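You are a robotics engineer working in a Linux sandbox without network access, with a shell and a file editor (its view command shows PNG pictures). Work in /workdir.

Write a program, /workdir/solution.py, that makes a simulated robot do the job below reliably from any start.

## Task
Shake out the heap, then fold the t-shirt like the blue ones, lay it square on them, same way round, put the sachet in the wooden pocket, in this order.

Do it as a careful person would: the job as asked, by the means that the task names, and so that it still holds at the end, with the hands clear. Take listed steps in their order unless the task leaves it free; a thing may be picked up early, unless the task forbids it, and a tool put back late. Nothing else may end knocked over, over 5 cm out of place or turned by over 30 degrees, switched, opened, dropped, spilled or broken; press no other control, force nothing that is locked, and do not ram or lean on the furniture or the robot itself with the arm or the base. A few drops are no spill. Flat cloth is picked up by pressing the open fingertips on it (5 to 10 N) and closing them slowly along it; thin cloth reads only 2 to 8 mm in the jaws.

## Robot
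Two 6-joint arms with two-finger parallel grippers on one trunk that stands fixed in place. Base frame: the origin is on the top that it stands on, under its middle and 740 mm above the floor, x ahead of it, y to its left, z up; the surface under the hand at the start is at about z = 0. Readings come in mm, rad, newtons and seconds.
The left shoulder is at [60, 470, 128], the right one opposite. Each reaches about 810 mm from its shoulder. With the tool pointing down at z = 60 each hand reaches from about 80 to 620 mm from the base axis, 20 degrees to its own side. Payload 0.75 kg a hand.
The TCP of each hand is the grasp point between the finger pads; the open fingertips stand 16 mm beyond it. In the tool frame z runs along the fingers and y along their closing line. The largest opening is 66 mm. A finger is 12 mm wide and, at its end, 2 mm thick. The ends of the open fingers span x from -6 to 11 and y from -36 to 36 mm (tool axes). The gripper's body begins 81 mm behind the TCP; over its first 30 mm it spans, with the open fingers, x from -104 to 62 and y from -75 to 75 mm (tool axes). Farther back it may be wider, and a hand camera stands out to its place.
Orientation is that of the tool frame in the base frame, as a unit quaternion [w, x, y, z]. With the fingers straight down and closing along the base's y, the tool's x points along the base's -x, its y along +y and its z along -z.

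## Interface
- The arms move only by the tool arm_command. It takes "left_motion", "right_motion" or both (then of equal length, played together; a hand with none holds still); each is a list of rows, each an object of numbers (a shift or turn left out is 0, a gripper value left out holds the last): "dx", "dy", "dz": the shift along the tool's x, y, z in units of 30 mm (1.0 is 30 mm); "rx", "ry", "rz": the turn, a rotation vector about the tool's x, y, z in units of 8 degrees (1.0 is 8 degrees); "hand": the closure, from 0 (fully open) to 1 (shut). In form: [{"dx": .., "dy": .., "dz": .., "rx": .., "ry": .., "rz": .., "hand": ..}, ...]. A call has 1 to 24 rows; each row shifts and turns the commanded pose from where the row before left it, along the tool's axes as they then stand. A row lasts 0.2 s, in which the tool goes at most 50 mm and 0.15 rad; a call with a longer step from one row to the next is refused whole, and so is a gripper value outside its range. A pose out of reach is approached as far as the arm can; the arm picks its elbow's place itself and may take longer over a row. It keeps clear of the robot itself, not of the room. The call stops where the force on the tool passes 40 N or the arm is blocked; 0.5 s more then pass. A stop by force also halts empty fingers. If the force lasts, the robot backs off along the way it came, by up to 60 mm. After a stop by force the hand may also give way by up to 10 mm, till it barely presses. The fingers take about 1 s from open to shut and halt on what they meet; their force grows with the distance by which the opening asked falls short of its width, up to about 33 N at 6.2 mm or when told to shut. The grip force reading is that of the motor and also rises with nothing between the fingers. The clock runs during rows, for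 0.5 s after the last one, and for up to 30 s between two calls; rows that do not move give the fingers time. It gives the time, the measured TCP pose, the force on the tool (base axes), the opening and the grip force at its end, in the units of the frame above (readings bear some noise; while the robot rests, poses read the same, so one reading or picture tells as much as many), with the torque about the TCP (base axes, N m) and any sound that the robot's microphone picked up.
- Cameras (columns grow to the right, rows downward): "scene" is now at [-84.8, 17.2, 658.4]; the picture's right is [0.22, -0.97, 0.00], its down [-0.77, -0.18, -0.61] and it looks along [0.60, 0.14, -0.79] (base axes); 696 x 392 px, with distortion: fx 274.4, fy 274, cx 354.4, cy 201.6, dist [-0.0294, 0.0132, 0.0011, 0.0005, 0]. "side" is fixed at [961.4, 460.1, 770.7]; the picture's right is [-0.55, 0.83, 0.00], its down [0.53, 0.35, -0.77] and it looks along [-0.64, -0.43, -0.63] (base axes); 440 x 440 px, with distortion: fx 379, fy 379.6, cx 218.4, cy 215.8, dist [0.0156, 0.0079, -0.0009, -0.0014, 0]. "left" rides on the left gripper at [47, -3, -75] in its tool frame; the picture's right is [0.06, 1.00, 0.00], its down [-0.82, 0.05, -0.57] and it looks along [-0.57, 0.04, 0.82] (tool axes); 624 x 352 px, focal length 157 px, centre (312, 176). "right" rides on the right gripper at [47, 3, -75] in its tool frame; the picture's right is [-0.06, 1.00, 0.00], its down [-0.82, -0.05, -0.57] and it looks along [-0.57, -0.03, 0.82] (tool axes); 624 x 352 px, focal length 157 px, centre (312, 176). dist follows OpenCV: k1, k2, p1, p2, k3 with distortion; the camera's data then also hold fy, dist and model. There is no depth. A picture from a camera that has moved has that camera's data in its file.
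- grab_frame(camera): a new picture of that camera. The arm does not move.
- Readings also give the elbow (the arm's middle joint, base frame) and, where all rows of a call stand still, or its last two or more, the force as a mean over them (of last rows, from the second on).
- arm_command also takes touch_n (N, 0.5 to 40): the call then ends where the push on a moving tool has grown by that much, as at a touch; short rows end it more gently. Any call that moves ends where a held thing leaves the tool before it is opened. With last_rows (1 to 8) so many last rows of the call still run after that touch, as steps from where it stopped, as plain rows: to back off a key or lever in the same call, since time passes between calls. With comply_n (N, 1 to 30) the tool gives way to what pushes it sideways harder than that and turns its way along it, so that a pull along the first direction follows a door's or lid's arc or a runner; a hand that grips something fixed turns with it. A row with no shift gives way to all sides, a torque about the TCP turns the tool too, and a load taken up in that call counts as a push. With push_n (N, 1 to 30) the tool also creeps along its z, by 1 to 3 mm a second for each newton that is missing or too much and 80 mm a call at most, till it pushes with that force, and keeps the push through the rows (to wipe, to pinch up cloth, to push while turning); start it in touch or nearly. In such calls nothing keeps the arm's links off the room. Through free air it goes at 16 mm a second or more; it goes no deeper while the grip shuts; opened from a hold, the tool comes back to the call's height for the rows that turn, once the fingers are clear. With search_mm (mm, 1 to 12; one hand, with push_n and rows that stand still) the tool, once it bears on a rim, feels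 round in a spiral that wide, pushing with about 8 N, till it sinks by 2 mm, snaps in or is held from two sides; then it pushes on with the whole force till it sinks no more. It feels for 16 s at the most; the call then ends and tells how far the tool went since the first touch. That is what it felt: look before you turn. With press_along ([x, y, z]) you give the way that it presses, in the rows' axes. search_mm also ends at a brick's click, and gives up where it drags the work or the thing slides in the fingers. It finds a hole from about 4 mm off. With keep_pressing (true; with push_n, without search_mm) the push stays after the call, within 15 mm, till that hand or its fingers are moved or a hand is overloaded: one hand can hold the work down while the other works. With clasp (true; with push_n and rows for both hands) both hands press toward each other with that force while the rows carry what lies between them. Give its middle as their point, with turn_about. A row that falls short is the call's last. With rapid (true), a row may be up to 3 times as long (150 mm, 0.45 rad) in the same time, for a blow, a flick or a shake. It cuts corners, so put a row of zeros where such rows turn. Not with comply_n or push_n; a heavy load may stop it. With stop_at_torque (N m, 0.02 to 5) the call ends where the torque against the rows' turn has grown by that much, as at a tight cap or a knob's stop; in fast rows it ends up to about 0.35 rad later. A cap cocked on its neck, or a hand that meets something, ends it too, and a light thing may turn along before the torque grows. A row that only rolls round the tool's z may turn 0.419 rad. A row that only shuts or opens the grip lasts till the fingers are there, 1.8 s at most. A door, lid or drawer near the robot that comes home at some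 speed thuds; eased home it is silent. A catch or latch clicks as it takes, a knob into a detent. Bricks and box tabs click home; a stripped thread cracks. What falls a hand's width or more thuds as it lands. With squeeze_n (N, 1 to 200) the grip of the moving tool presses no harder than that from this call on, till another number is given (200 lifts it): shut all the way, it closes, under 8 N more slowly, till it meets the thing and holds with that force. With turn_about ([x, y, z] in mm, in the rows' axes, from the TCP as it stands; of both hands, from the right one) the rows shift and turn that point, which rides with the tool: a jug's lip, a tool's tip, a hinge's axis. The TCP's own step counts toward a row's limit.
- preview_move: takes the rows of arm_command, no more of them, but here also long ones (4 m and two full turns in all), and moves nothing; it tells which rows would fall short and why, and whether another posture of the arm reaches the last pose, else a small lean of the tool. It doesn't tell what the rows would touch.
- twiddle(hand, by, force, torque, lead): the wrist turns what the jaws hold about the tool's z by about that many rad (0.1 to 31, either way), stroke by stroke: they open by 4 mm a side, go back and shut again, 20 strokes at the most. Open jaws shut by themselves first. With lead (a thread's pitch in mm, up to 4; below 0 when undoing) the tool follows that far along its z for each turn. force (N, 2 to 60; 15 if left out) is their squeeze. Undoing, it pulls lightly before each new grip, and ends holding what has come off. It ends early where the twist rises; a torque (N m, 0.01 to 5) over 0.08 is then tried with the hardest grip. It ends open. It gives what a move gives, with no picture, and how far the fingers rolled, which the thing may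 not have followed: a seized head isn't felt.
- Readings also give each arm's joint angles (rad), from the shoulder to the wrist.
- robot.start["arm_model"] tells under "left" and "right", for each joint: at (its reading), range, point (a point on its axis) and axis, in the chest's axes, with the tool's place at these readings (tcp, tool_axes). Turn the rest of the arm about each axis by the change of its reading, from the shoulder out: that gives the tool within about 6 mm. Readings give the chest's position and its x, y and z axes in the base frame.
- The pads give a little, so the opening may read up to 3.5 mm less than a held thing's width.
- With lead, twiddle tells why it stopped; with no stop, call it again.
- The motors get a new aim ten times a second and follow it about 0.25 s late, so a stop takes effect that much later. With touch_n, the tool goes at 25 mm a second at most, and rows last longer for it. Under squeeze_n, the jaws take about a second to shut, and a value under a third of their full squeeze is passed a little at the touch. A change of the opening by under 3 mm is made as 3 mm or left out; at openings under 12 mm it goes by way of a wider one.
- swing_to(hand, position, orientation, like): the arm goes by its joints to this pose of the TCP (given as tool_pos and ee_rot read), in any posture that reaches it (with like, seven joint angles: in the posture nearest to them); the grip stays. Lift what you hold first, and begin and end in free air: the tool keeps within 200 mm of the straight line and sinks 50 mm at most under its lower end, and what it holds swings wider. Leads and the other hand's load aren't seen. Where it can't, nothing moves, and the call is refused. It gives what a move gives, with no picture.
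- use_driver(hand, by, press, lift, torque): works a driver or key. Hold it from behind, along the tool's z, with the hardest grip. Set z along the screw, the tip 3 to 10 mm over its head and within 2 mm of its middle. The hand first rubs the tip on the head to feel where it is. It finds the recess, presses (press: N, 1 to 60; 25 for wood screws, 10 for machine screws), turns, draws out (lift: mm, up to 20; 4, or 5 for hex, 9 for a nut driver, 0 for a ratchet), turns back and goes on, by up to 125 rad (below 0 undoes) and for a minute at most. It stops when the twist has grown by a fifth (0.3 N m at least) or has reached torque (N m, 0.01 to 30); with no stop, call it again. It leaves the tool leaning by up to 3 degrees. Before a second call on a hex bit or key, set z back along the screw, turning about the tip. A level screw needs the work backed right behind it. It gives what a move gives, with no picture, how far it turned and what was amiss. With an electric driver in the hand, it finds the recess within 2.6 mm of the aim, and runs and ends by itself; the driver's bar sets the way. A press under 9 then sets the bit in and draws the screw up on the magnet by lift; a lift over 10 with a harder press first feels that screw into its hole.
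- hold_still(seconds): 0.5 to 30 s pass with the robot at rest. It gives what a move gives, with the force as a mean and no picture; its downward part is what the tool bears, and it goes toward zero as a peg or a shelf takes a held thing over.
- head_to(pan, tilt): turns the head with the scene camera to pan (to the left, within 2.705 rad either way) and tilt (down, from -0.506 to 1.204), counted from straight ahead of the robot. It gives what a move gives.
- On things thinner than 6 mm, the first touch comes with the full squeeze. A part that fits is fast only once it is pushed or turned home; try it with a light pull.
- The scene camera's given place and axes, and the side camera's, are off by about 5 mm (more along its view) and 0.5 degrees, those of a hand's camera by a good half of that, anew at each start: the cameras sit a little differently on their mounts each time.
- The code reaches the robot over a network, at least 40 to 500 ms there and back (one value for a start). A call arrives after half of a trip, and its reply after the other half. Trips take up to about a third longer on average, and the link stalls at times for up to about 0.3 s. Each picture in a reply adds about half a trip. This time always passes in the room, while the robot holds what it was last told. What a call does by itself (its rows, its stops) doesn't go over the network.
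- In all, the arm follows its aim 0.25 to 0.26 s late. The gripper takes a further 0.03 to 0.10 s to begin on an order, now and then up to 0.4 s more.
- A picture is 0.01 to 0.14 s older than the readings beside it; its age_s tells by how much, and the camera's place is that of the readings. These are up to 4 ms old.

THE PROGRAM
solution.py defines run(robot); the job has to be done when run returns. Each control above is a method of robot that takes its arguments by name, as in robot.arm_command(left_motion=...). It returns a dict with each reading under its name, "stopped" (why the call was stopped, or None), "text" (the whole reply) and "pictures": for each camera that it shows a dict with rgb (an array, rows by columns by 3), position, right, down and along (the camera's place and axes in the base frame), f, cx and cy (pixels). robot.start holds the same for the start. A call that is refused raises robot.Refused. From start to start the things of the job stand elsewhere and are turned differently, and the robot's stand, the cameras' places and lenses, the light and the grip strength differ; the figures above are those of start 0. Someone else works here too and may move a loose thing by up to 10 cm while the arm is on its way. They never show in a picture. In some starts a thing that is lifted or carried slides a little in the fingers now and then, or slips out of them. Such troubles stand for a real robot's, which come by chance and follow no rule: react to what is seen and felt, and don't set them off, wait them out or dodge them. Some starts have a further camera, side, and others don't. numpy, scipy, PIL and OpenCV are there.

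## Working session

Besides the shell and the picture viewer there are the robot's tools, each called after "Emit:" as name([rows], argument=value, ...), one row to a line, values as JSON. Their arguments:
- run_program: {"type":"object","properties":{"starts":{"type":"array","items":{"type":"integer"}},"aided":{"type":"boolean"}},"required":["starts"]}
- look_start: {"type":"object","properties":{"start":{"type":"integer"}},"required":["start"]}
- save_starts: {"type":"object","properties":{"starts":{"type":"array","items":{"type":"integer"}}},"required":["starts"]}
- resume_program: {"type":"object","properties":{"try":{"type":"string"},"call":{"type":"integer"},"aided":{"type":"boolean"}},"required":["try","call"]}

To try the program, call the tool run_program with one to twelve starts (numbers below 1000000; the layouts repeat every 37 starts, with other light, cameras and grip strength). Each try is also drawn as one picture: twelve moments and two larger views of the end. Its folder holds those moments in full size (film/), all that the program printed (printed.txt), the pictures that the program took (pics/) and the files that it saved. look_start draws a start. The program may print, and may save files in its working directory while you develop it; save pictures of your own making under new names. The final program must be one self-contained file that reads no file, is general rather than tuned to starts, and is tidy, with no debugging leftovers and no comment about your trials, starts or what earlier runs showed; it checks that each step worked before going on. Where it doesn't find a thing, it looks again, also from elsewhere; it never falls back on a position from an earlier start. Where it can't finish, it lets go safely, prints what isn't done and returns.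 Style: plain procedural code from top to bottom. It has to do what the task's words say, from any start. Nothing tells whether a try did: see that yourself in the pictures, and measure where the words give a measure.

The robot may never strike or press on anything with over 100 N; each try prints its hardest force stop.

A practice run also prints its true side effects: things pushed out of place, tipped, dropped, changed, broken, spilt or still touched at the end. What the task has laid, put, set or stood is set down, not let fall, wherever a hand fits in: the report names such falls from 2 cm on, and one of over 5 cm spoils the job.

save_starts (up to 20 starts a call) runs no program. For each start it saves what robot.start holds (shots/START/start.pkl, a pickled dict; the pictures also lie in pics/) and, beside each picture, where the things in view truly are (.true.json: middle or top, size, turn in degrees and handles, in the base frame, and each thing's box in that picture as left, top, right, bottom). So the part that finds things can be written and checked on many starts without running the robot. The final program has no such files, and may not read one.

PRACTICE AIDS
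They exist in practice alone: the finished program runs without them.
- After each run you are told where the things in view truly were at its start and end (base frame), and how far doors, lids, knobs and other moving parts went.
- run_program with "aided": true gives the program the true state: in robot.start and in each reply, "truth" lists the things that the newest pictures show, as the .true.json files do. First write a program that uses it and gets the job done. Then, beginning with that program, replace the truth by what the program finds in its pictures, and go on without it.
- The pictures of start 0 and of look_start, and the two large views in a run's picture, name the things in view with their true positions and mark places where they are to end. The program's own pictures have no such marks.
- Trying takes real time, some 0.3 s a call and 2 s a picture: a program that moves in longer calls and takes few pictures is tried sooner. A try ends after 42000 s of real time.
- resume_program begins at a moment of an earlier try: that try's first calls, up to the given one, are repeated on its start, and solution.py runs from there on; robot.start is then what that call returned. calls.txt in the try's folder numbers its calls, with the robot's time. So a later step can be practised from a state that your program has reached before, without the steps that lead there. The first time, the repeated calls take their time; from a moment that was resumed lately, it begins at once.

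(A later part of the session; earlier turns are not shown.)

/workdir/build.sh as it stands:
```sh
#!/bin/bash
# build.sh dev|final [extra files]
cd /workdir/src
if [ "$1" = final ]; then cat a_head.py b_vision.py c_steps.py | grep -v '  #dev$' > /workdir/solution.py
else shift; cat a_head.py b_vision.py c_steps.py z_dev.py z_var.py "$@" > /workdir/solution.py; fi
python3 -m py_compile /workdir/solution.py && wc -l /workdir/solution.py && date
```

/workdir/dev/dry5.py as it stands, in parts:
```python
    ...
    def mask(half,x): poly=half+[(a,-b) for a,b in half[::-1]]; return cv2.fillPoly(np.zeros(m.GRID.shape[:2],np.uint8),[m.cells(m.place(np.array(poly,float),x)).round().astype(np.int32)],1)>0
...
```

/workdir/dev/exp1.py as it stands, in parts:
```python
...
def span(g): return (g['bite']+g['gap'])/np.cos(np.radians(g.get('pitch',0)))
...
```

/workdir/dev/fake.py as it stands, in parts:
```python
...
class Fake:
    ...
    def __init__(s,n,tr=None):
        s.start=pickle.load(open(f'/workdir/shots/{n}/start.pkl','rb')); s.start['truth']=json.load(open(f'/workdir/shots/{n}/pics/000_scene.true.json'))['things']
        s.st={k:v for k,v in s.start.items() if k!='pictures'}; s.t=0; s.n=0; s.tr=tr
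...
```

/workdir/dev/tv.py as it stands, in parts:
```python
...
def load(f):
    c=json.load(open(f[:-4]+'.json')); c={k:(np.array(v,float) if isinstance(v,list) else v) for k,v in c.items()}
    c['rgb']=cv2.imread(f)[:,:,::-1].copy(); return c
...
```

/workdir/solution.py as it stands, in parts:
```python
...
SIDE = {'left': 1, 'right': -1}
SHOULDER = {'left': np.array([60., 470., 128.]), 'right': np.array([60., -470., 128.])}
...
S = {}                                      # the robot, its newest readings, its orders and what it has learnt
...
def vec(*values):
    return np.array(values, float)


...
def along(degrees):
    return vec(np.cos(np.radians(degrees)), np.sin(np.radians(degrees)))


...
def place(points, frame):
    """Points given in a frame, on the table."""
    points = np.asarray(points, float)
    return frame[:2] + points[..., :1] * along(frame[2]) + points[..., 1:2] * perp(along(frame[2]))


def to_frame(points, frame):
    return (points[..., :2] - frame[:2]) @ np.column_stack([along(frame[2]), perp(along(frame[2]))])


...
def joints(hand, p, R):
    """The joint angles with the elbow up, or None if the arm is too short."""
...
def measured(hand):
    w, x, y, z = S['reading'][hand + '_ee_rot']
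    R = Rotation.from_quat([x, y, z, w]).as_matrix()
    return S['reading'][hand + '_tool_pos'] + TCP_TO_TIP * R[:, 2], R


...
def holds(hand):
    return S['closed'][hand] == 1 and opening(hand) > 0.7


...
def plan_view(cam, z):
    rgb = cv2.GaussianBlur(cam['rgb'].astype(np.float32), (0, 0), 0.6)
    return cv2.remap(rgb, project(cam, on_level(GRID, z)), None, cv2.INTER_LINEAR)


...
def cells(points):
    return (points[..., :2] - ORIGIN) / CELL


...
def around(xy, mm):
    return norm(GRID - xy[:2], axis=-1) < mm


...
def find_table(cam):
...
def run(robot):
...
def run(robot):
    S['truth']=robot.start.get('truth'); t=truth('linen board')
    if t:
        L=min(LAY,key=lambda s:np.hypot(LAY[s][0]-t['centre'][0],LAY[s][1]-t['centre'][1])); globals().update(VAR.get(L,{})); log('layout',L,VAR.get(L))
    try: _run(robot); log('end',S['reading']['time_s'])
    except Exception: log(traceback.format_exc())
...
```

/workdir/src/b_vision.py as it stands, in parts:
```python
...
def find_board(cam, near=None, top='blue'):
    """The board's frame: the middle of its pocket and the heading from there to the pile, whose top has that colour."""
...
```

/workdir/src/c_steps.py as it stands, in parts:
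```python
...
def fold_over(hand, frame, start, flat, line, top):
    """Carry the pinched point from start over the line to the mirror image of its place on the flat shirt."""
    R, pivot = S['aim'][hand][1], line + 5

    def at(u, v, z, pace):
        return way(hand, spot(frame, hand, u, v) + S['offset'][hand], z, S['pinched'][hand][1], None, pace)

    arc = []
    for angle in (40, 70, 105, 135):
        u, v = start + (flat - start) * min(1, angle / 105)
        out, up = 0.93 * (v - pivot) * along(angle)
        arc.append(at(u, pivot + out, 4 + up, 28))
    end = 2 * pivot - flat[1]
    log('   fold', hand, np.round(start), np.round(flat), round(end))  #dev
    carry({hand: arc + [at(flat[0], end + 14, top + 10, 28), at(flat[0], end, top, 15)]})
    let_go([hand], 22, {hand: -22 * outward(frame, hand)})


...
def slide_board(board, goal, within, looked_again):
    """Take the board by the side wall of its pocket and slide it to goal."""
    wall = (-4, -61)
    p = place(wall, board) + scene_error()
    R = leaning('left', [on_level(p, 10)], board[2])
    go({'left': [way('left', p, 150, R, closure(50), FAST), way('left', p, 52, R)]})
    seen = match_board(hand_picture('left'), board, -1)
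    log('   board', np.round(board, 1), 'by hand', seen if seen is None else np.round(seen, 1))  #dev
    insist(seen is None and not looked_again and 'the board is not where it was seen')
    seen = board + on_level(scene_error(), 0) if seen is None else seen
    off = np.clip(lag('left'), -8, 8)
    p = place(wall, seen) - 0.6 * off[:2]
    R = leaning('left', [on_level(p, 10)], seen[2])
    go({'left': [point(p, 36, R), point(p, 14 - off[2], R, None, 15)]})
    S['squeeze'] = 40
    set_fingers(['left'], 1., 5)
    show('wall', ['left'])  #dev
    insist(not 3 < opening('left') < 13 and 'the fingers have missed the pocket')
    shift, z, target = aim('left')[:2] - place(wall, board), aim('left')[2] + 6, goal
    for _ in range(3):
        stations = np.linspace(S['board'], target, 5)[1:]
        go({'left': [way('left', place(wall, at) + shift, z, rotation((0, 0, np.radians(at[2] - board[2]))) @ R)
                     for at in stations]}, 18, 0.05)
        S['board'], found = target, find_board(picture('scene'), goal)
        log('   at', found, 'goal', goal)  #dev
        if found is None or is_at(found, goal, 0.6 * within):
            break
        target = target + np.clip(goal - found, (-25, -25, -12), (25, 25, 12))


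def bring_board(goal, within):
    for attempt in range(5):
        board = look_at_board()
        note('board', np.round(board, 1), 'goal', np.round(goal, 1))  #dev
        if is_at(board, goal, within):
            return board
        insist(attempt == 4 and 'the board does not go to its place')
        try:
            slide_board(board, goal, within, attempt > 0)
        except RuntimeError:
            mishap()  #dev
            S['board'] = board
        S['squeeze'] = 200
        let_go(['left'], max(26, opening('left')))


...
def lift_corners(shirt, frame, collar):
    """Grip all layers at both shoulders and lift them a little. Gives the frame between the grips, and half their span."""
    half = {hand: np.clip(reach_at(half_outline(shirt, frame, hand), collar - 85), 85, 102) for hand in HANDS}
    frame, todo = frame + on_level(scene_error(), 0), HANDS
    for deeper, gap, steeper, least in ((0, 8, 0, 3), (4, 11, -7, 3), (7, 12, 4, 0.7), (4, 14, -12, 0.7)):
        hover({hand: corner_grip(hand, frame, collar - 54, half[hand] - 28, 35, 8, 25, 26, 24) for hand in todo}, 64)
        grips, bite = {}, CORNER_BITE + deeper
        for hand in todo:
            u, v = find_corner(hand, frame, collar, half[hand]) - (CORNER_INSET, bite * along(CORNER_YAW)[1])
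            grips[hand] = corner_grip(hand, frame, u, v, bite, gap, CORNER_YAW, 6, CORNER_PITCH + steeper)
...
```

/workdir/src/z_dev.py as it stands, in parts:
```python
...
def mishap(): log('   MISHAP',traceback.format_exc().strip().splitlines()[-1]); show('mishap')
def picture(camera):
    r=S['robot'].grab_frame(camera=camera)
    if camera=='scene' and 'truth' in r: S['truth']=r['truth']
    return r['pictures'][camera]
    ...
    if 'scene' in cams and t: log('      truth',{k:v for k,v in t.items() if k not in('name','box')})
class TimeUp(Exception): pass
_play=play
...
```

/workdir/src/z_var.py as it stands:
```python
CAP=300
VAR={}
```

```bash
cd /workdir && cat > dev/dry7.py <<'E'
"""dry run of solution.py (dev build) in a painted world; checks reach, rows, clearances"""
import sys,glob,os,traceback; sys.path.insert(0,'/workdir/dev')
from fake import *
from tv import load
import cv2
from multiprocessing import Pool
FLAT=[(0,158),(248,158),(245,195),(330,230),(385,135),(425,55),(412,0)]
def one(n):
    out=[]; spec=importlib.util.spec_from_file_location('sol','/workdir/solution.py'); m=importlib.util.module_from_spec(spec); spec.loader.exec_module(m)
    f=Fake(n); f.st['text']=''; vec=m.vec; T={t['name']:t for t in f.start['truth']}
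    for h in m.HANDS: f.st[h+'_grip_force']=30; f.st[h+'_force']=[0,0,11]
    keys=os.environ.get('K','reach,STOP,MISHAP,Trace,not found,MISSED,AGAIN').split(',')
    def lg(*a):
        s=' '.join(map(str,a))
        if any(k in s for k in keys): out.append(s)
    m.log=lg; m.peek=lambda *a:None
    real=f.start['pictures']['scene']; table=m.find_table(real); b=T['linen board']
    pk=T.get('wooden pocket'); a=(pk['yaw']-90) if pk else b['yaw']-90; a=(a+90)%180-90
    W=dict(board=vec(*(np.array(b['centre'][:2])-129*m.along(a)),a),shirt=np.array(T['yellow t-shirt']['corners'])[:,:2],z=4,sachet=vec(*T['sachet']['centre'][:2],T['sachet']['yaw']),front=False)
    table=table|m.around(vec(300,0),200)
    def sym(half,x): return m.place(np.array(half+[(u,-v) for u,v in half[::-1]],float),x)
    def render(cam,hide=False):
        H,Wd=cam['rgb'].shape[:2]; v,u=np.indices((H,Wd)); d=((u-cam['cx'])/cam['f'])[...,None]*cam['right']+((v-cam['cy'])/cam['f'])[...,None]*cam['down']+cam['along']
        img=np.full((H,Wd,3),(40,30,25),np.uint8)
        def paint(mask,z,col):
            t=(z-cam['position'][2])/np.minimum(d[...,2],-1e-3); c=m.cells(cam['position']+d*t[...,None]).astype(np.float32)
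            img[(cv2.remap(mask.astype(np.uint8),c,None,cv2.INTER_NEAREST)>0)&(t>0)]=col
        poly=lambda P:cv2.fillPoly(np.zeros(table.shape,np.uint8),[(m.cells(P)*16).round().astype(np.int32)],1,shift=4)
        paint(table,0,(170,170,168)); paint(poly(sym([(-41,115),(299,115)],W['board'])),4,(215,165,115))
        pile=vec(*m.place((177,-2),W['board']),W['board'][2])
        for z in(10,26,42): paint(poly(sym([(-112,48),(-88,90),(100,89),(110,78)],pile)),z,(120,160,215))
        if not hide:
            P=sym([(-112,48),(-88,95),(110,95)],pile) if W['z']>50 else W['shirt']; paint(poly(P),W['z'],(225,205,80))
            if W['front']: paint(m.around(m.place((280,0),W['x']),17),4,(230,110,80))
        paint(poly(sym([(-32,21),(32,21)],W['sachet'])),11,(130,100,170)); cam['rgb']=img; return cam
    def grab(camera):
        f.t+=0.2
        if camera=='scene':
            pan,tilt=m.S['view']; al=vec(np.cos(pan)*np.cos(tilt),np.sin(pan)*np.cos(tilt),-np.sin(tilt)); ri=vec(np.sin(pan),-np.cos(pan),0)
            if W.get('sliding'): W['board']=m.S['board']
            cam=dict(rgb=real['rgb'],position=np.array(real['position']),along=al,right=ri,down=np.cross(al,ri),f=274.,cx=354.,cy=201.); return {'pictures':{camera:render(cam)}}
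        p,R=m.measured(camera); s=m.SIDE[camera]
        cam=dict(rgb=np.zeros((352,624,3)),position=p+R@vec(47,-3*s,-91),right=R@vec(.06*s,1,0),down=R@vec(-.82,.05*s,-.57),along=R@vec(-.57,.04*s,.82),f=157.,cx=312.,cy=176.)
        return {'pictures':{camera:render(cam,m.holds(camera) and m.S['squeeze']!=9)}}
    f.grab_frame=grab; times=[]
    def after(name,fn,before=None):
        g=getattr(m,name)
        def w(*a,**k):
            if before: before(*a)
            W['step']=name; r=g(*a,**k); fn(*a); times.append(f'{name}:{f.t:.0f}'); return r
        setattr(m,name,w)
    cp=m.choose_place
    def choose(*a): W['at']=cp(*a); return W['at']
    m.choose_place=choose
    after('spread_heap',lambda *a:W.update(shirt=sym([(0,158),(248,158),(310,215),(315,0)],vec(W['at'][0]+320,W['at'][1],180))))
    flip=[bool(os.environ.get('FLIP'))]
    def laid(*a): W['x']=vec(*W['at'],0); W.update(shirt=sym(FLAT,W['x']),front=flip[0]); flip[0]=False
    after('lay_from_hem',laid)
    after('lay_crosswise',lambda *a:W.update(front=False,shirt=sym([(0,158),(248,158),(260,0)],vec(350,58,-90))))
    after('fold_edges',lambda *a:W.update(shirt=sym([(0,94),(100,94)]+FLAT[1:] if a[4]==16 else [(0,94),(400,94),(425,55),(412,0)],W['x'])))
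    after('fold_hem',lambda *a:W.update(shirt=sym([(203,94),(400,94),(425,55),(412,0)],W['x'])))
    after('slide_board',lambda *a:W.update(sliding=False),lambda *a:W.update(sliding=True))
    after('lift_corners',lambda *a:None); after('lay_on_pile',lambda *a:W.update(z=64))
    after('take_sachet',lambda *a:None); after('hand_across',lambda *a:W.update(sachet=vec(265,15,0))); after('put_in_pocket',lambda *a:W.update(sachet=W['board']+(0,0,90)))
    pts=np.array([[x,y,z] for x in(26,46,66) for y in(-22,0,22) for z in(-97,-68)]+[[s*20,t*75,-81] for s in(-1,1) for t in(-1,1)]+[[x,s*25,-81] for s in(-1,1) for x in(-104,-70)]+[[0,0,16],[0,0,-30]],float)
    cmd=f.arm_command; worst={}
    def ac(left_motion=None,right_motion=None,**o):
        for i in range(len(left_motion or right_motion)):
            r=cmd(left_motion and left_motion[i:i+1],right_motion and right_motion[i:i+1],**o); f.t-=0.7; B={}
            def rec(k,d):
                if d<worst.get(k,(1e9,))[0]: worst[k]=(round(float(d)),W.get('step'),round(f.t))
            for h in m.HANDS:
                q=r[h+'_ee_rot']; R=Rot.from_quat([*q[1:],q[0]]).as_matrix(); B[h]=P=np.array(r[h+'_tool_pos'])+pts@R.T
                Q=np.c_[np.abs(m.to_frame(P,W['board'])-(177,0))-m.PILE/2,P[:,2]-max(50,W['z']+14)]
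                if not(W.get('step')=='lay_on_pile'): rec('pile',(np.linalg.norm(np.maximum(Q,0),axis=1)+np.minimum(Q.max(1),0)).min() if not W.get('sliding') else 99)
                rec('table',P[:-2,2].min()); j=m.joints(h,P[-2],R)
                if j is None or j[1]>1.21 or j[2]<0.66 or j[2]>2.95 or abs(j[3])>2.9 or j[4]>2.18 or abs(j[5])>3.05: rec('joint '+h+str(None if j is None else np.round(j,1)) if 0 else 'joint '+h,-1); worst.setdefault('q',None if j is None else np.round(j,2).tolist())
                wr=P[-2]-216*R[:,2]; L=np.linspace(m.SHOULDER[h],wr,30); rec('pole',min(np.linalg.norm(L[:,:2],axis=1).min(),np.linalg.norm(P[:,:2],axis=1).min()))
                if m.S['squeeze']==9 and r[h+'_gripper_width']<=5: f.st[h+'_gripper_width']=r[h+'_gripper_width']=42
            rec('hands',np.linalg.norm(B['left'][:,None]-B['right'],axis=-1).min())
        f.t+=0.7; return r
    f.arm_command=ac; m.CAP=999; m.print=lambda *a:out.append('PRINT '+str(a))
    m.run(f)
    return f"== {n} t={f.t:.0f} {' '.join(times) if os.environ.get('T') else times[-1:]} {worst}\n"+''.join('    '+l[:1500 if 'Trace' in l else 200]+'\n' for l in out[:int(os.environ.get('N',6))])
if __name__=='__main__':
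    ns=list(map(int,sys.argv[1:])) or range(37)
    with Pool(min(len(ns),os.cpu_count())) as p:
        for s in p.imap(one,ns): print(s,end='')
E
nproc; time T=1 N=30 python3 dev/dry7.py 20
```

```text
2
== 20 t=314 spread_heap:26 lay_from_hem:47 fold_edges:66 fold_edges:88 fold_hem:104 slide_board:114 slide_board:127 slide_board:140 slide_board:153 spread_heap:180 lay_from_hem:200 fold_edges:220 fold_edges:242 fold_hem:257 slide_board:268 slide_board:281 slide_board:294 slide_board:307 {'pile': (52, 'spread_heap', 8), 'table': (6, 'spread_heap', 8), 'pole': (62, 'fold_hem', 243), 'hands': (46, 'fold_hem', 90)}
       MISHAP RuntimeError: the board does not go to its place
       MISHAP RuntimeError: the board does not go to its place
       MISHAP RuntimeError: the board does not go to its place
    PRINT ('Not done: fold the t-shirt and lay it on the pile; put the sachet in the pocket. Reason: the board does not go to its place.',)
real	0m21.935s
user	0m20.062s
sys	0m2.557s
```

```bash
cd /workdir && K=board,at,work,MISHAP N=24 python3 dev/dry7.py 20
```

```text
== 20 t=314 ['slide_board:307'] {'pile': (52, 'spread_heap', 8), 'table': (6, 'spread_heap', 8), 'pole': (62, 'fold_hem', 243), 'hands': (46, 'fold_hem', 90)}
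       lag {'left': array([0., 0., 0.]), 'right': array([0., 0., 0.])} F {'left': np.float64(11.0), 'right': np.float64(11.0)}
       match left [-2.  0.] miss 0.006
       match right [-2.  0.] miss 0.007
       lag {'left': array([ 0., -0.,  0.]), 'right': array([ 0., -0.,  0.])} F {'left': np.float64(11.0), 'right': np.float64(11.0)}
       match left [2. 0.] miss 0.01
       match right [2. 0.] miss 0.01
       lag {'left': array([ 0., -0., -0.]), 'right': array([ 0., -0., -0.])} F {'left': np.float64(11.0), 'right': np.float64(11.0)}
       match left [-2. -2.] miss 0.006
       match right [-2.  2.] miss 0.005
       lag {'left': array([ 0., -0.,  0.]), 'right': array([ 0., -0., -0.])} F {'left': np.float64(11.0), 'right': np.float64(11.0)}
       match left [2. 2.] miss 0.008
       match right [ 0. -2.] miss 0.012
       lag {'left': array([ 0., -0., -0.]), 'right': array([ 0., -0., -0.])} F {'left': np.float64(11.0), 'right': np.float64(11.0)}
       shoulders [419. 417.] across {'left': np.float64(75.13623647875666), 'right': np.float64(76.19971206828289)} land 387
       work place (np.float64(19.825400143664872), array([130., 220.,  -5.]))
    == 103.9 board [344.4 378.4  18.9] goal [130. 220.  -5.]
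       board [344.4 378.4  18.9] by hand [342.9 376.9  18.9]
       at None goal [130. 220.  -5.]
    == 116.8 board [345.6 378.4  18.9] goal [130. 220.  -5.]
       board [345.6 378.4  18.9] by hand [342.6 376.9  18.9]
       at None goal [130. 220.  -5.]
    == 129.5 board [347.6 378.5  18.9] goal [130. 220.  -5.]
       board [347.6 378.5  18.9] by hand [344.6 377.   18.9]
       at None goal [130. 220.  -5.]
```

```bash
cd /workdir && python3 - <<'E'
s=open('src/c_steps.py').read()
s=s.replace("""        S['board'], found = target, find_board(picture('scene'), goal)
""","""        S['board'] = target
        found = find_board(picture('scene'), goal)
""")
s=s.replace("""        try:
            slide_board(board, goal, within, attempt > 0)
        except RuntimeError:
            mishap()  #dev
            S['board'] = board
""","""        with suppress(RuntimeError):
            slide_board(board, goal, within, attempt > 0)
""")
s=s.replace('"""Grip all layers at both shoulders and lift them a little. Gives the frame between the grips, and half their span."""','"""Grip all layers at both shoulders and lift a little. Gives the frame between the grips and half their span."""')
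s=s.replace("R, pivot = S['aim'][hand][1], line + 5","pivot = line + 5")
open('src/c_steps.py','w').write(s)
s=open('src/a_head.py').read()
s=s.replace('import cv2\nimport numpy','from contextlib import suppress\n\nimport cv2\nimport numpy')
open('src/a_head.py','w').write(s)
s=open('src/z_dev.py').read()
s=s.replace("class TimeUp","""import contextlib
@contextlib.contextmanager
def suppress(e):
    try: yield
    except e: mishap()
class TimeUp""")
open('src/z_dev.py','w').write(s)
E
./build.sh dev; grep -B8 "would meet" runs/01[34]*/log.txt | cut -c1-200; T=1 N=30 python3 dev/dry7.py 20 30
```

```text
1448 /workdir/solution.py
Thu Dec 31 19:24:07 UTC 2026
runs/013_start6/log.txt-[pinch] t=116.2 stop=None
runs/013_start6/log.txt-    l p=[120.7  50.3  22.7] err=[-1.5 -3.9 13.1] ang=[-1.9 -1.  -0.3] F=[-4.1, 3.4, 10.6] w=1.8 g=33.1
runs/013_start6/log.txt-    r p=[ 106.4 -143.    21.9] err=[-1.1  4.8  8.4] ang=[ 1.5 -0.7  0. ] F=[-1.9, 0.6, 7.4] w=3.6 g=33.4
runs/013_start6/log.txt-   hem fold at 177 line 174 move -6
runs/013_start6/log.txt-   truth {'centre': [352.0, -76.0, 17.0], 'corners': [[274.0, 15.0, 26.0], [271.0, -166.0, 18.0], [459.0, -156.0, 8.0], [424.0, 41.0, 6.0]], 'top_z': 52.0, 'own_corners': [[423
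runs/013_start6/log.txt-work pose (np.float64(16.812075096703367), array([190., 250., -15.]), array([685.77427221, 649.99140264]))
runs/013_start6/log.txt-== slide 124.6
runs/013_start6/log.txt-   board [214.5 327.7   4.3] by hand [211.5 315.7  10.3]
runs/013_start6/log.txt:   STOPPED None ["left hand out of reach, approached as far as the arm can: row 2 (row 2: the arm would meet the robot's body; short by 4.0 mm and 0.0 rad)"]
== 20 t=191 spread_heap:26 lay_from_hem:47 fold_edges:66 fold_edges:88 fold_hem:104 slide_board:114 lift_corners:128 lay_on_pile:143 slide_board:154 take_sachet:162 hand_across:172 take_sachet:178 put_in_pocket:190 {'pile': (32, 'put_in_pocket', 186), 'table': (6, 'spread_heap', 8), 'pole': (62, 'fold_hem', 90), 'hands': (46, 'fold_hem', 90)}
== 30 t=295 spread_heap:26 lay_from_hem:46 fold_edges:66 fold_edges:88 fold_hem:104 slide_board:117 slide_board:145 spread_heap:170 lay_from_hem:191 fold_edges:211 fold_edges:233 fold_hem:249 slide_board:261 slide_board:290 {'pile': (12, 'fold_hem', 101), 'table': (-10, 'fold_hem', 93), 'pole': (37, 'fold_hem', 238), 'hands': (53, 'fold_hem', 98), 'joint left': (-1, 'fold_hem', 91), 'q': [-1.16, -0.12, 2.9, -2.69, 0.65, 3.1]}
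       no reach left [[120. 172.  -8.]
 [120. 164.  50.]]
       unreachable? left [125. 172.  42.] [-1.16593382 -0.18828541  2.89441969 -2.63890445  0.58099675  3.04181662]
       unreachable? left [125. 174.  22.] [-1.15974914 -0.04769455  2.9128649  -2.72321579  0.72462373 -3.12824978]
       unreachable? left [125. 176.   1.] [-1.15746208  0.11652323  2.91966541 -2.78314898  0.88319871 -3.03894192]
       not found pile (0, 1.0)
       not found pile (0.4, 0.9)
       not found pile (-0.4, 0.9)
       not found pile (0, 0.85)
       not found pile (0.4, 1.1)
       not found pile (-0.4, 1.1)
       MISHAP RuntimeError: the pile is not to be seen
       no reach left [[120. 172.  -8.]
 [120. 164.  50.]]
       unreachable? left [125. 172.  42.] [-1.16593382 -0.18828541  2.89441969 -2.63890445  0.58099675  3.04181662]
       unreachable? left [125. 174.  22.] [-1.15974914 -0.04769455  2.9128649  -2.72321579  0.72462373 -3.12824978]
       unreachable? left [125. 176.   1.] [-1.15746208  0.11652323  2.91966541 -2.78314898  0.88319871 -3.03894192]
       not found pile (0, 1.0)
       not found pile (0.4, 0.9)
       not found pile (-0.4, 0.9)
       not found pile (0, 0.85)
       not found pile (0.4, 1.1)
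       not found pile (-0.4, 1.1)
       MISHAP RuntimeError: the pile is not to be seen
       MISHAP RuntimeError: the pile is not to be seen
    PRINT ('Not done: fold the t-shirt and lay it on the pile; put the sachet in the pocket. Reason: the pile is not to be seen.',)
```

```bash
cd /workdir && N=4 timeout 570 python3 dev/dry7.py $(seq 0 29) $(seq 31 36) 2>&1 | cut -c1-260
```

```text
== 0 t=189 ['put_in_pocket:189'] {'pile': (15, 'spread_heap', 8), 'table': (36, 'fold_hem', 94), 'pole': (64, 'fold_hem', 89), 'hands': (49, 'fold_hem', 89)}
== 1 t=188 ['put_in_pocket:187'] {'pile': (24, 'lift_corners', 122), 'table': (36, 'fold_hem', 94), 'pole': (62, 'fold_hem', 89), 'hands': (47, 'fold_hem', 89)}
== 2 t=186 ['put_in_pocket:186'] {'pile': (18, 'lift_corners', 123), 'table': (36, 'fold_hem', 94), 'pole': (63, 'fold_hem', 89), 'hands': (47, 'fold_hem', 89)}
== 3 t=187 ['put_in_pocket:186'] {'pile': (19, 'lift_corners', 122), 'table': (36, 'fold_hem', 94), 'pole': (58, 'fold_hem', 89), 'hands': (46, 'fold_hem', 89)}
== 4 t=187 ['put_in_pocket:187'] {'pile': (32, 'put_in_pocket', 182), 'table': (36, 'fold_hem', 94), 'pole': (61, 'fold_hem', 89), 'hands': (47, 'fold_hem', 89)}
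== 5 t=189 ['put_in_pocket:189'] {'pile': (21, 'lift_corners', 124), 'table': (36, 'fold_hem', 95), 'pole': (58, 'fold_hem', 90), 'hands': (48, 'fold_hem', 90)}
== 6 t=187 ['put_in_pocket:187'] {'pile': (23, 'lift_corners', 123), 'table': (36, 'fold_hem', 94), 'pole': (54, 'fold_hem', 89), 'hands': (48, 'fold_hem', 89)}
== 7 t=189 ['put_in_pocket:188'] {'pile': (32, 'put_in_pocket', 184), 'table': (36, 'fold_hem', 92), 'pole': (102, 'fold_hem', 91), 'hands': (48, 'fold_hem', 89)}
== 8 t=189 ['put_in_pocket:188'] {'pile': (32, 'put_in_pocket', 184), 'table': (36, 'fold_hem', 92), 'pole': (114, 'fold_hem', 89), 'hands': (50, 'fold_hem', 89)}
== 9 t=285 ['slide_board:281'] {'pile': (41, 'spread_heap', 9), 'table': (10, 'spread_heap', 11), 'pole': (88, 'fold_hem', 230), 'hands': (53, 'fold_hem', 239)}
       unreachable? left [161. 124.  22.] [-1.20802507 -0.04372952  2.53834219 -1.68698791  0.12987883  2.04837204]
       not found pile (0, 1.0)
       not found pile (0.4, 0.9)
       not found pile (-0.4, 0.9)
== 10 t=187 ['put_in_pocket:186'] {'pile': (21, 'lift_corners', 123), 'table': (21, 'spread_heap', 8), 'pole': (75, 'fold_hem', 90), 'hands': (46, 'fold_hem', 90)}
== 11 t=188 ['put_in_pocket:187'] {'pile': (24, 'lift_corners', 123), 'table': (36, 'fold_hem', 94), 'pole': (64, 'fold_hem', 89), 'hands': (49, 'fold_hem', 89)}
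== 12 t=186 ['put_in_pocket:185'] {'pile': (20, 'lift_corners', 121), 'table': (36, 'fold_hem', 94), 'pole': (55, 'fold_hem', 89), 'hands': (49, 'fold_hem', 89)}
== 13 t=286 ['slide_board:281'] {'pile': (32, 'spread_heap', 11), 'table': (21, 'spread_heap', 9), 'pole': (88, 'fold_hem', 90), 'hands': (53, 'fold_hem', 99)}
       unreachable? left [161. 123.  22.] [-1.20936852 -0.04166672  2.53574328 -1.68488092  0.12892305  2.04504638]
       not found pile (0, 1.0)
       not found pile (0.4, 0.9)
       not found pile (-0.4, 0.9)
== 14 t=187 ['put_in_pocket:187'] {'pile': (20, 'lay_from_hem', 31), 'table': (36, 'fold_hem', 94), 'pole': (51, 'fold_hem', 89), 'hands': (49, 'fold_hem', 89)}
== 15 t=187 ['put_in_pocket:187'] {'pile': (24, 'lift_corners', 122), 'table': (36, 'fold_hem', 94), 'pole': (65, 'fold_hem', 89), 'hands': (49, 'fold_hem', 89)}
== 16 t=186 ['put_in_pocket:186'] {'pile': (32, 'put_in_pocket', 182), 'table': (36, 'fold_hem', 94), 'pole': (63, 'fold_hem', 89), 'hands': (46, 'fold_hem', 89)}
== 17 t=187 ['put_in_pocket:186'] {'pile': (24, 'lift_corners', 122), 'table': (36, 'fold_hem', 94), 'pole': (64, 'fold_hem', 89), 'hands': (46, 'fold_hem', 89)}
== 18 t=192 ['put_in_pocket:191'] {'pile': (32, 'lift_corners', 125), 'table': (17, 'spread_heap', 8), 'pole': (63, 'fold_hem', 90), 'hands': (48, 'fold_hem', 90)}
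== 19 t=187 ['put_in_pocket:187'] {'pile': (12, 'spread_heap', 8), 'table': (36, 'fold_hem', 94), 'pole': (66, 'fold_hem', 89), 'hands': (48, 'fold_hem', 89)}
== 20 t=191 ['put_in_pocket:190'] {'pile': (32, 'put_in_pocket', 186), 'table': (6, 'spread_heap', 8), 'pole': (62, 'fold_hem', 90), 'hands': (46, 'fold_hem', 90)}
== 21 t=186 ['put_in_pocket:186'] {'pile': (23, 'lay_from_hem', 31), 'table': (36, 'fold_hem', 94), 'pole': (46, 'fold_hem', 89), 'hands': (48, 'fold_hem', 89)}
== 22 t=189 ['put_in_pocket:188'] {'pile': (24, 'lift_corners', 124), 'table': (36, 'fold_hem', 95), 'pole': (63, 'fold_hem', 90), 'hands': (47, 'fold_hem', 90)}
== 23 t=187 ['put_in_pocket:187'] {'pile': (32, 'put_in_pocket', 182), 'table': (36, 'fold_hem', 94), 'pole': (63, 'fold_hem', 89), 'hands': (47, 'fold_hem', 89)}
== 24 t=187 ['put_in_pocket:187'] {'pile': (21, 'lift_corners', 122), 'table': (36, 'fold_hem', 94), 'pole': (52, 'fold_hem', 89), 'hands': (48, 'fold_hem', 89)}
== 25 t=189 ['put_in_pocket:189'] {'pile': (21, 'lift_corners', 125), 'table': (6, 'spread_heap', 9), 'pole': (90, 'fold_hem', 90), 'hands': (47, 'fold_hem', 90)}
== 26 t=188 ['put_in_pocket:188'] {'pile': (9, 'lay_from_hem', 31), 'table': (36, 'fold_hem', 94), 'pole': (38, 'fold_hem', 89), 'hands': (46, 'fold_hem', 89)}
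== 27 t=191 ['put_in_pocket:190'] {'pile': (18, 'lift_corners', 125), 'table': (10, 'spread_heap', 11), 'pole': (64, 'fold_hem', 90), 'hands': (46, 'fold_hem', 90)}
== 28 t=192 ['put_in_pocket:192'] {'pile': (24, 'lift_corners', 126), 'table': (-13, 'spread_heap', 11), 'pole': (64, 'fold_hem', 90), 'hands': (48, 'fold_hem', 90), 'joint right': (-1, 'spread_heap', 7), 'q': [0.78, 1.14, 0.6, -0.01, 0.34, 0.01]}
       no reach right [[618.  76.  -8.]
 [618.  76. 110.]]
       unreachable? right [618.  80.  21.] [ 0.77905366  1.28563272  0.3290065  -0.0060805   0.54958069  0.00732738]
       unreachable? right [617.  79.  -5.] [ 0.77905584  1.29863642  0.3909101  -0.00695295  0.47467499  0.00832773]
== 29 t=285 ['slide_board:281'] {'pile': (33, 'spread_heap', 11), 'table': (-10, 'fold_hem', 235), 'pole': (88, 'fold_hem', 230), 'hands': (54, 'fold_hem', 99), 'joint left': (-1, 'fold_hem', 90), 'q': [-1.03, 0.05, 2.81, -2.64, 0.96, -3.09]}
       no reach left [[154. 119.  -8.]
 [154. 111.  50.]]
       unreachable? left [161. 129.  22.] [-1.07893347  0.06681474  2.7210965  -2.57739927  0.6681932   3.06409757]
       unreachable? left [161. 130.   0.] [-1.07727747  0.1828309   2.72740822 -2.64579021  0.77407816 -3.12607257]
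       not found pile (0, 1.0)
== 31 t=187 ['put_in_pocket:187'] {'pile': (23, 'lift_corners', 123), 'table': (36, 'fold_hem', 94), 'pole': (65, 'fold_hem', 89), 'hands': (47, 'fold_hem', 89)}
== 32 t=187 ['put_in_pocket:187'] {'pile': (18, 'lift_corners', 123), 'table': (36, 'fold_hem', 94), 'pole': (64, 'fold_hem', 89), 'hands': (49, 'fold_hem', 89)}
== 33 t=186 ['put_in_pocket:186'] {'pile': (21, 'lift_corners', 121), 'table': (36, 'fold_hem', 94), 'pole': (55, 'fold_hem', 89), 'hands': (46, 'fold_hem', 89)}
== 34 t=187 ['put_in_pocket:186'] {'pile': (8, 'spread_heap', 8), 'table': (36, 'fold_hem', 95), 'pole': (41, 'fold_hem', 91), 'hands': (46, 'fold_hem', 90)}
== 35 t=188 ['put_in_pocket:188'] {'pile': (24, 'lift_corners', 124), 'table': (36, 'fold_hem', 92), 'pole': (83, 'fold_hem', 89), 'hands': (49, 'fold_hem', 89)}
== 36 t=187 ['put_in_pocket:187'] {'pile': (24, 'lift_corners', 122), 'table': (36, 'fold_hem', 94), 'pole': (63, 'fold_hem', 89), 'hands': (47, 'fold_hem', 89)}
```

```bash
cd /workdir && ls runs | grep start30; python3 - <<'E'
import sys,glob; sys.path.insert(0,'/workdir/dev')
from tv import *
import importlib.util
spec=importlib.util.spec_from_file_location('sol','/workdir/solution.py'); m=importlib.util.module_from_spec(spec); spec.loader.exec_module(m)
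ims=[]
for f in [sorted(glob.glob('runs/012_start30/pics/*_scene.png'))[1],'shots/30/pics/000_scene.png']:
    c=load(f); pv=m.plan_view(c,0).astype(np.uint8); t=m.find_table(c)
    cs=cv2.findContours(t.astype(np.uint8),cv2.RETR_EXTERNAL,cv2.CHAIN_APPROX_NONE)[0]; cv2.drawContours(pv,cs,-1,(255,0,0),1)
    for x in range(0,801,100):
        for y in range(-600,601,100): cv2.circle(pv,tuple(m.cells(m.vec(x,y)).astype(int).tolist()),2 if x and y else 4,(0,160,0),-1)
    ims.append(cv2.resize(np.rot90(pv[::-1],1)[:,:,::-1].copy(),None,fx=1.35,fy=1.35))
cv2.imwrite('view/m.png',np.hstack(ims))
E
```

```text
007_start30
010_start30
012_start30
```

View /workdir/view/m.png

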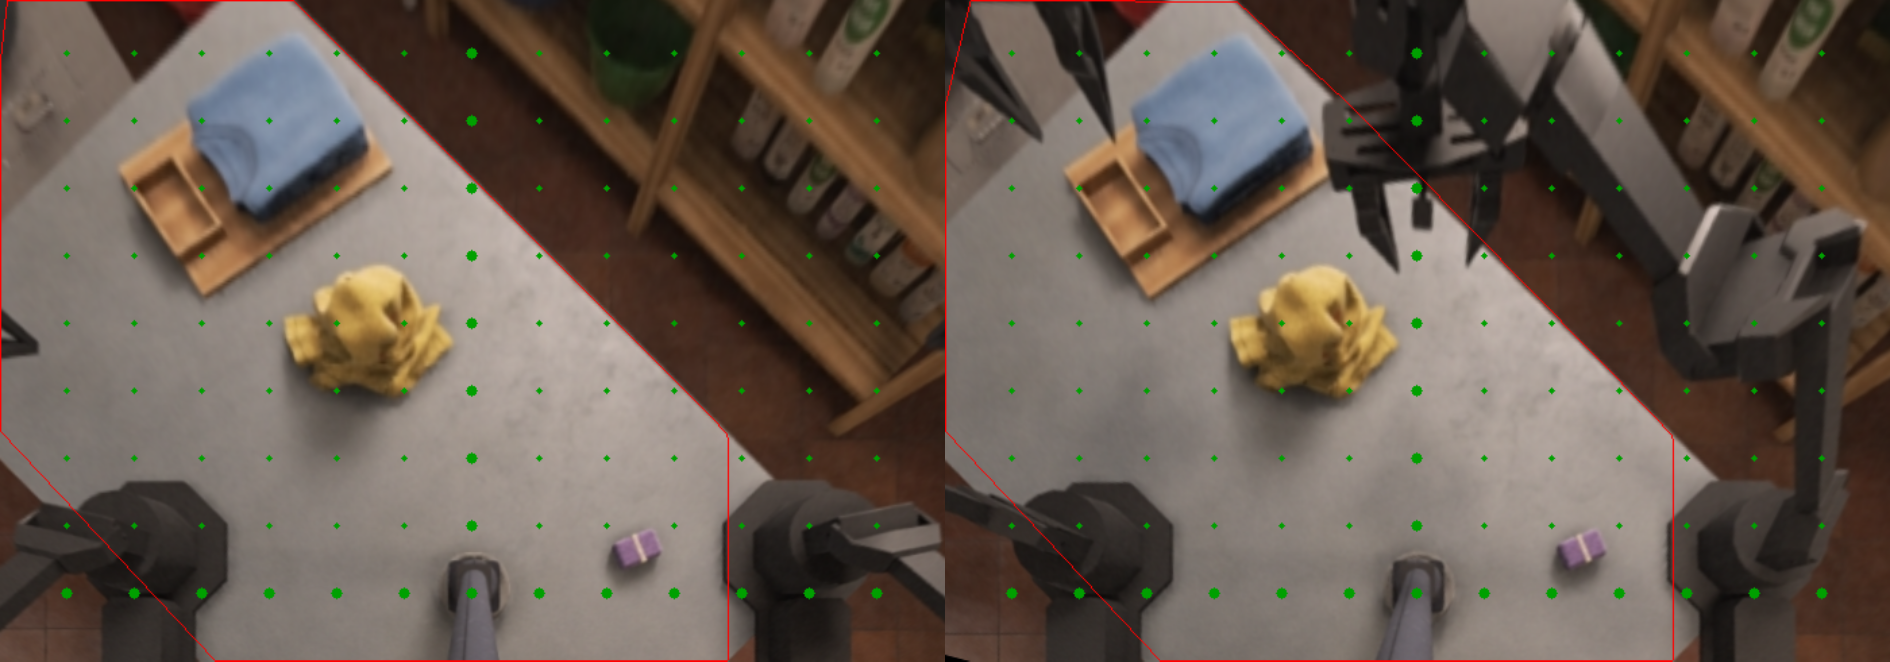

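```bash
cd /workdir && python3 - <<'E'
import sys,glob,json; sys.path.insert(0,'/workdir/dev')
from tv import *
import importlib.util
spec=importlib.util.spec_from_file_location('sol','/workdir/solution.py'); m=importlib.util.module_from_spec(spec); spec.loader.exec_module(m)
ims=[]
for n in range(37):
    T={t['name']:t for t in json.load(open(f'shots/{n}/pics/000_scene.true.json'))['things']}
    print(n,'sachet',T['sachet']['centre'][:2],'heap',T['yellow t-shirt']['centre'][:2],'board',T['linen board']['centre'][:2],T['linen board']['yaw']-90)
for n in (9,13,29,28,26,34,7,8):
    c=load(f'shots/{n}/pics/000_scene.png'); pv=m.plan_view(c,0).astype(np.uint8); t=m.find_table(c)
    cs=cv2.findContours(t.astype(np.uint8),cv2.RETR_EXTERNAL,cv2.CHAIN_APPROX_NONE)[0]; cv2.drawContours(pv,cs,-1,(255,0,0),1)
    for x in range(0,801,100):
        for y in range(-600,601,100): cv2.circle(pv,tuple(m.cells(m.vec(x,y)).astype(int).tolist()),2 if x and y else 4,(0,160,0),-1)
    im=cv2.resize(np.rot90(pv[::-1],1)[:,:,::-1].copy(),None,fx=.68,fy=.68); cv2.putText(im,str(n),(5,20),0,.7,(0,0,255),2); ims.append(im)
cv2.imwrite('view/m.png',np.vstack([np.hstack(ims[:4]),np.hstack(ims[4:])]))
E
K=place N=3 python3 dev/dry7.py 9 13 29 28 | cut -c1-150
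```

```text
0 sachet [519.0, -330.0] heap [409.0, 130.0] board [430.0, 389.0] -13.0
1 sachet [429.0, -423.0] heap [370.0, 87.0] board [390.0, 378.0] -4.0
2 sachet [402.0, -389.0] heap [276.0, 66.0] board [362.0, 382.0] -7.0
3 sachet [458.0, -435.0] heap [445.0, -11.0] board [398.0, 306.0] 11.0
4 sachet [401.0, -437.0] heap [271.0, 15.0] board [390.0, 335.0] -4.0
5 sachet [524.0, -381.0] heap [465.0, 34.0] board [521.0, 327.0] 12.0
6 sachet [334.0, -414.0] heap [288.0, 29.0] board [340.0, 332.0] 4.0
7 sachet [453.0, -377.0] heap [367.0, 73.0] board [446.0, 345.0] 12.0
8 sachet [525.0, -378.0] heap [403.0, 128.0] board [475.0, 417.0] 7.0
9 sachet [429.0, -315.0] heap [424.0, 155.0] board [381.0, 461.0] 0.0
10 sachet [498.0, -373.0] heap [489.0, 73.0] board [445.0, 367.0] 10.0
11 sachet [376.0, -385.0] heap [267.0, 68.0] board [350.0, 351.0] 2.0
12 sachet [413.0, -434.0] heap [335.0, -26.0] board [352.0, 303.0] 4.0
13 sachet [540.0, -302.0] heap [457.0, 139.0] board [479.0, 438.0] 2.0
14 sachet [408.0, -456.0] heap [418.0, -15.0] board [393.0, 304.0] -7.0
15 sachet [446.0, -422.0] heap [313.0, 21.0] board [398.0, 337.0] -6.0
16 sachet [420.0, -461.0] heap [389.0, 2.0] board [359.0, 315.0] 10.0
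17 sachet [435.0, -394.0] heap [327.0, 45.0] board [386.0, 348.0] -10.0
18 sachet [521.0, -369.0] heap [448.0, 146.0] board [506.0, 386.0] -5.0
19 sachet [473.0, -426.0] heap [435.0, 59.0] board [415.0, 345.0] -8.0
20 sachet [488.0, -344.0] heap [466.0, 116.0] board [465.0, 420.0] 19.0
21 sachet [361.0, -446.0] heap [336.0, 45.0] board [333.0, 342.0] -20.0
22 sachet [461.0, -371.0] heap [425.0, 73.0] board [432.0, 388.0] 11.0
23 sachet [414.0, -360.0] heap [288.0, 72.0] board [361.0, 385.0] 2.0
24 sachet [381.0, -456.0] heap [260.0, 7.0] board [339.0, 331.0] -13.0
25 sachet [410.0, -287.0] heap [460.0, 151.0] board [391.0, 446.0] 1.0
26 sachet [478.0, -470.0] heap [380.0, -37.0] board [469.0, 281.0] -12.0
27 sachet [568.0, -315.0] heap [493.0, 126.0] board [503.0, 453.0] 14.0
28 sachet [498.0, -326.0] heap [531.0, 142.0] board [487.0, 424.0] -8.0
29 sachet [474.0, -340.0] heap [393.0, 113.0] board [444.0, 427.0] -2.0
30 sachet [60.0, -237.0] heap [369.0, 153.0] board [627.0, 325.0] -56.0
31 sachet [420.0, -411.0] heap [377.0, 86.0] board [400.0, 372.0] -3.0
32 sachet [429.0, -399.0] heap [434.0, 15.0] board [416.0, 384.0] -1.0
33 sachet [365.0, -472.0] heap [284.0, -21.0] board [345.0, 322.0] -8.0
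34 sachet [409.0, -435.0] heap [404.0, 36.0] board [356.0, 302.0] -14.0
35 sachet [414.0, -302.0] heap [303.0, 134.0] board [359.0, 483.0] 11.0
36 sachet [405.0, -459.0] heap [266.0, -3.0] board [378.0, 336.0] -11.0
== 9 t=285 ['slide_board:281'] {'pile': (41, 'spread_heap', 9), 'table': (10, 'spread_heap', 11), 'pole': (88, 'fold_hem', 230), 'hands': (53, 'fold_h
       place [195.  15.] room 24
       place [155.  45.] room 25
       work place (np.float64(184.80542050012338), array([310., 120., -25.]))
== 13 t=286 ['slide_board:281'] {'pile': (32, 'spread_heap', 11), 'table': (21, 'spread_heap', 9), 'pole': (88, 'fold_hem', 90), 'hands': (53, 'fold_h
       place [195.  15.] room 24
       place [155.  45.] room 25
       work place (np.float64(184.26333715622408), array([310., 120., -25.]))
== 29 t=285 ['slide_board:281'] {'pile': (33, 'spread_heap', 11), 'table': (-10, 'fold_hem', 235), 'pole': (88, 'fold_hem', 230), 'hands': (54, 'fold_
       place [195.  15.] room 24
       place [155.  45.] room 25
       work place (np.float64(181.87095904525438), array([310., 120., -25.]))
== 28 t=192 ['put_in_pocket:192'] {'pile': (24, 'lift_corners', 126), 'table': (-13, 'spread_heap', 11), 'pole': (64, 'fold_hem', 90), 'hands': (48, '
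       place [165. -55.] room 76
       place [120. -55.] room 35
       work place (np.float64(15.537228810610456), array([140., 220.,  -5.]))
```

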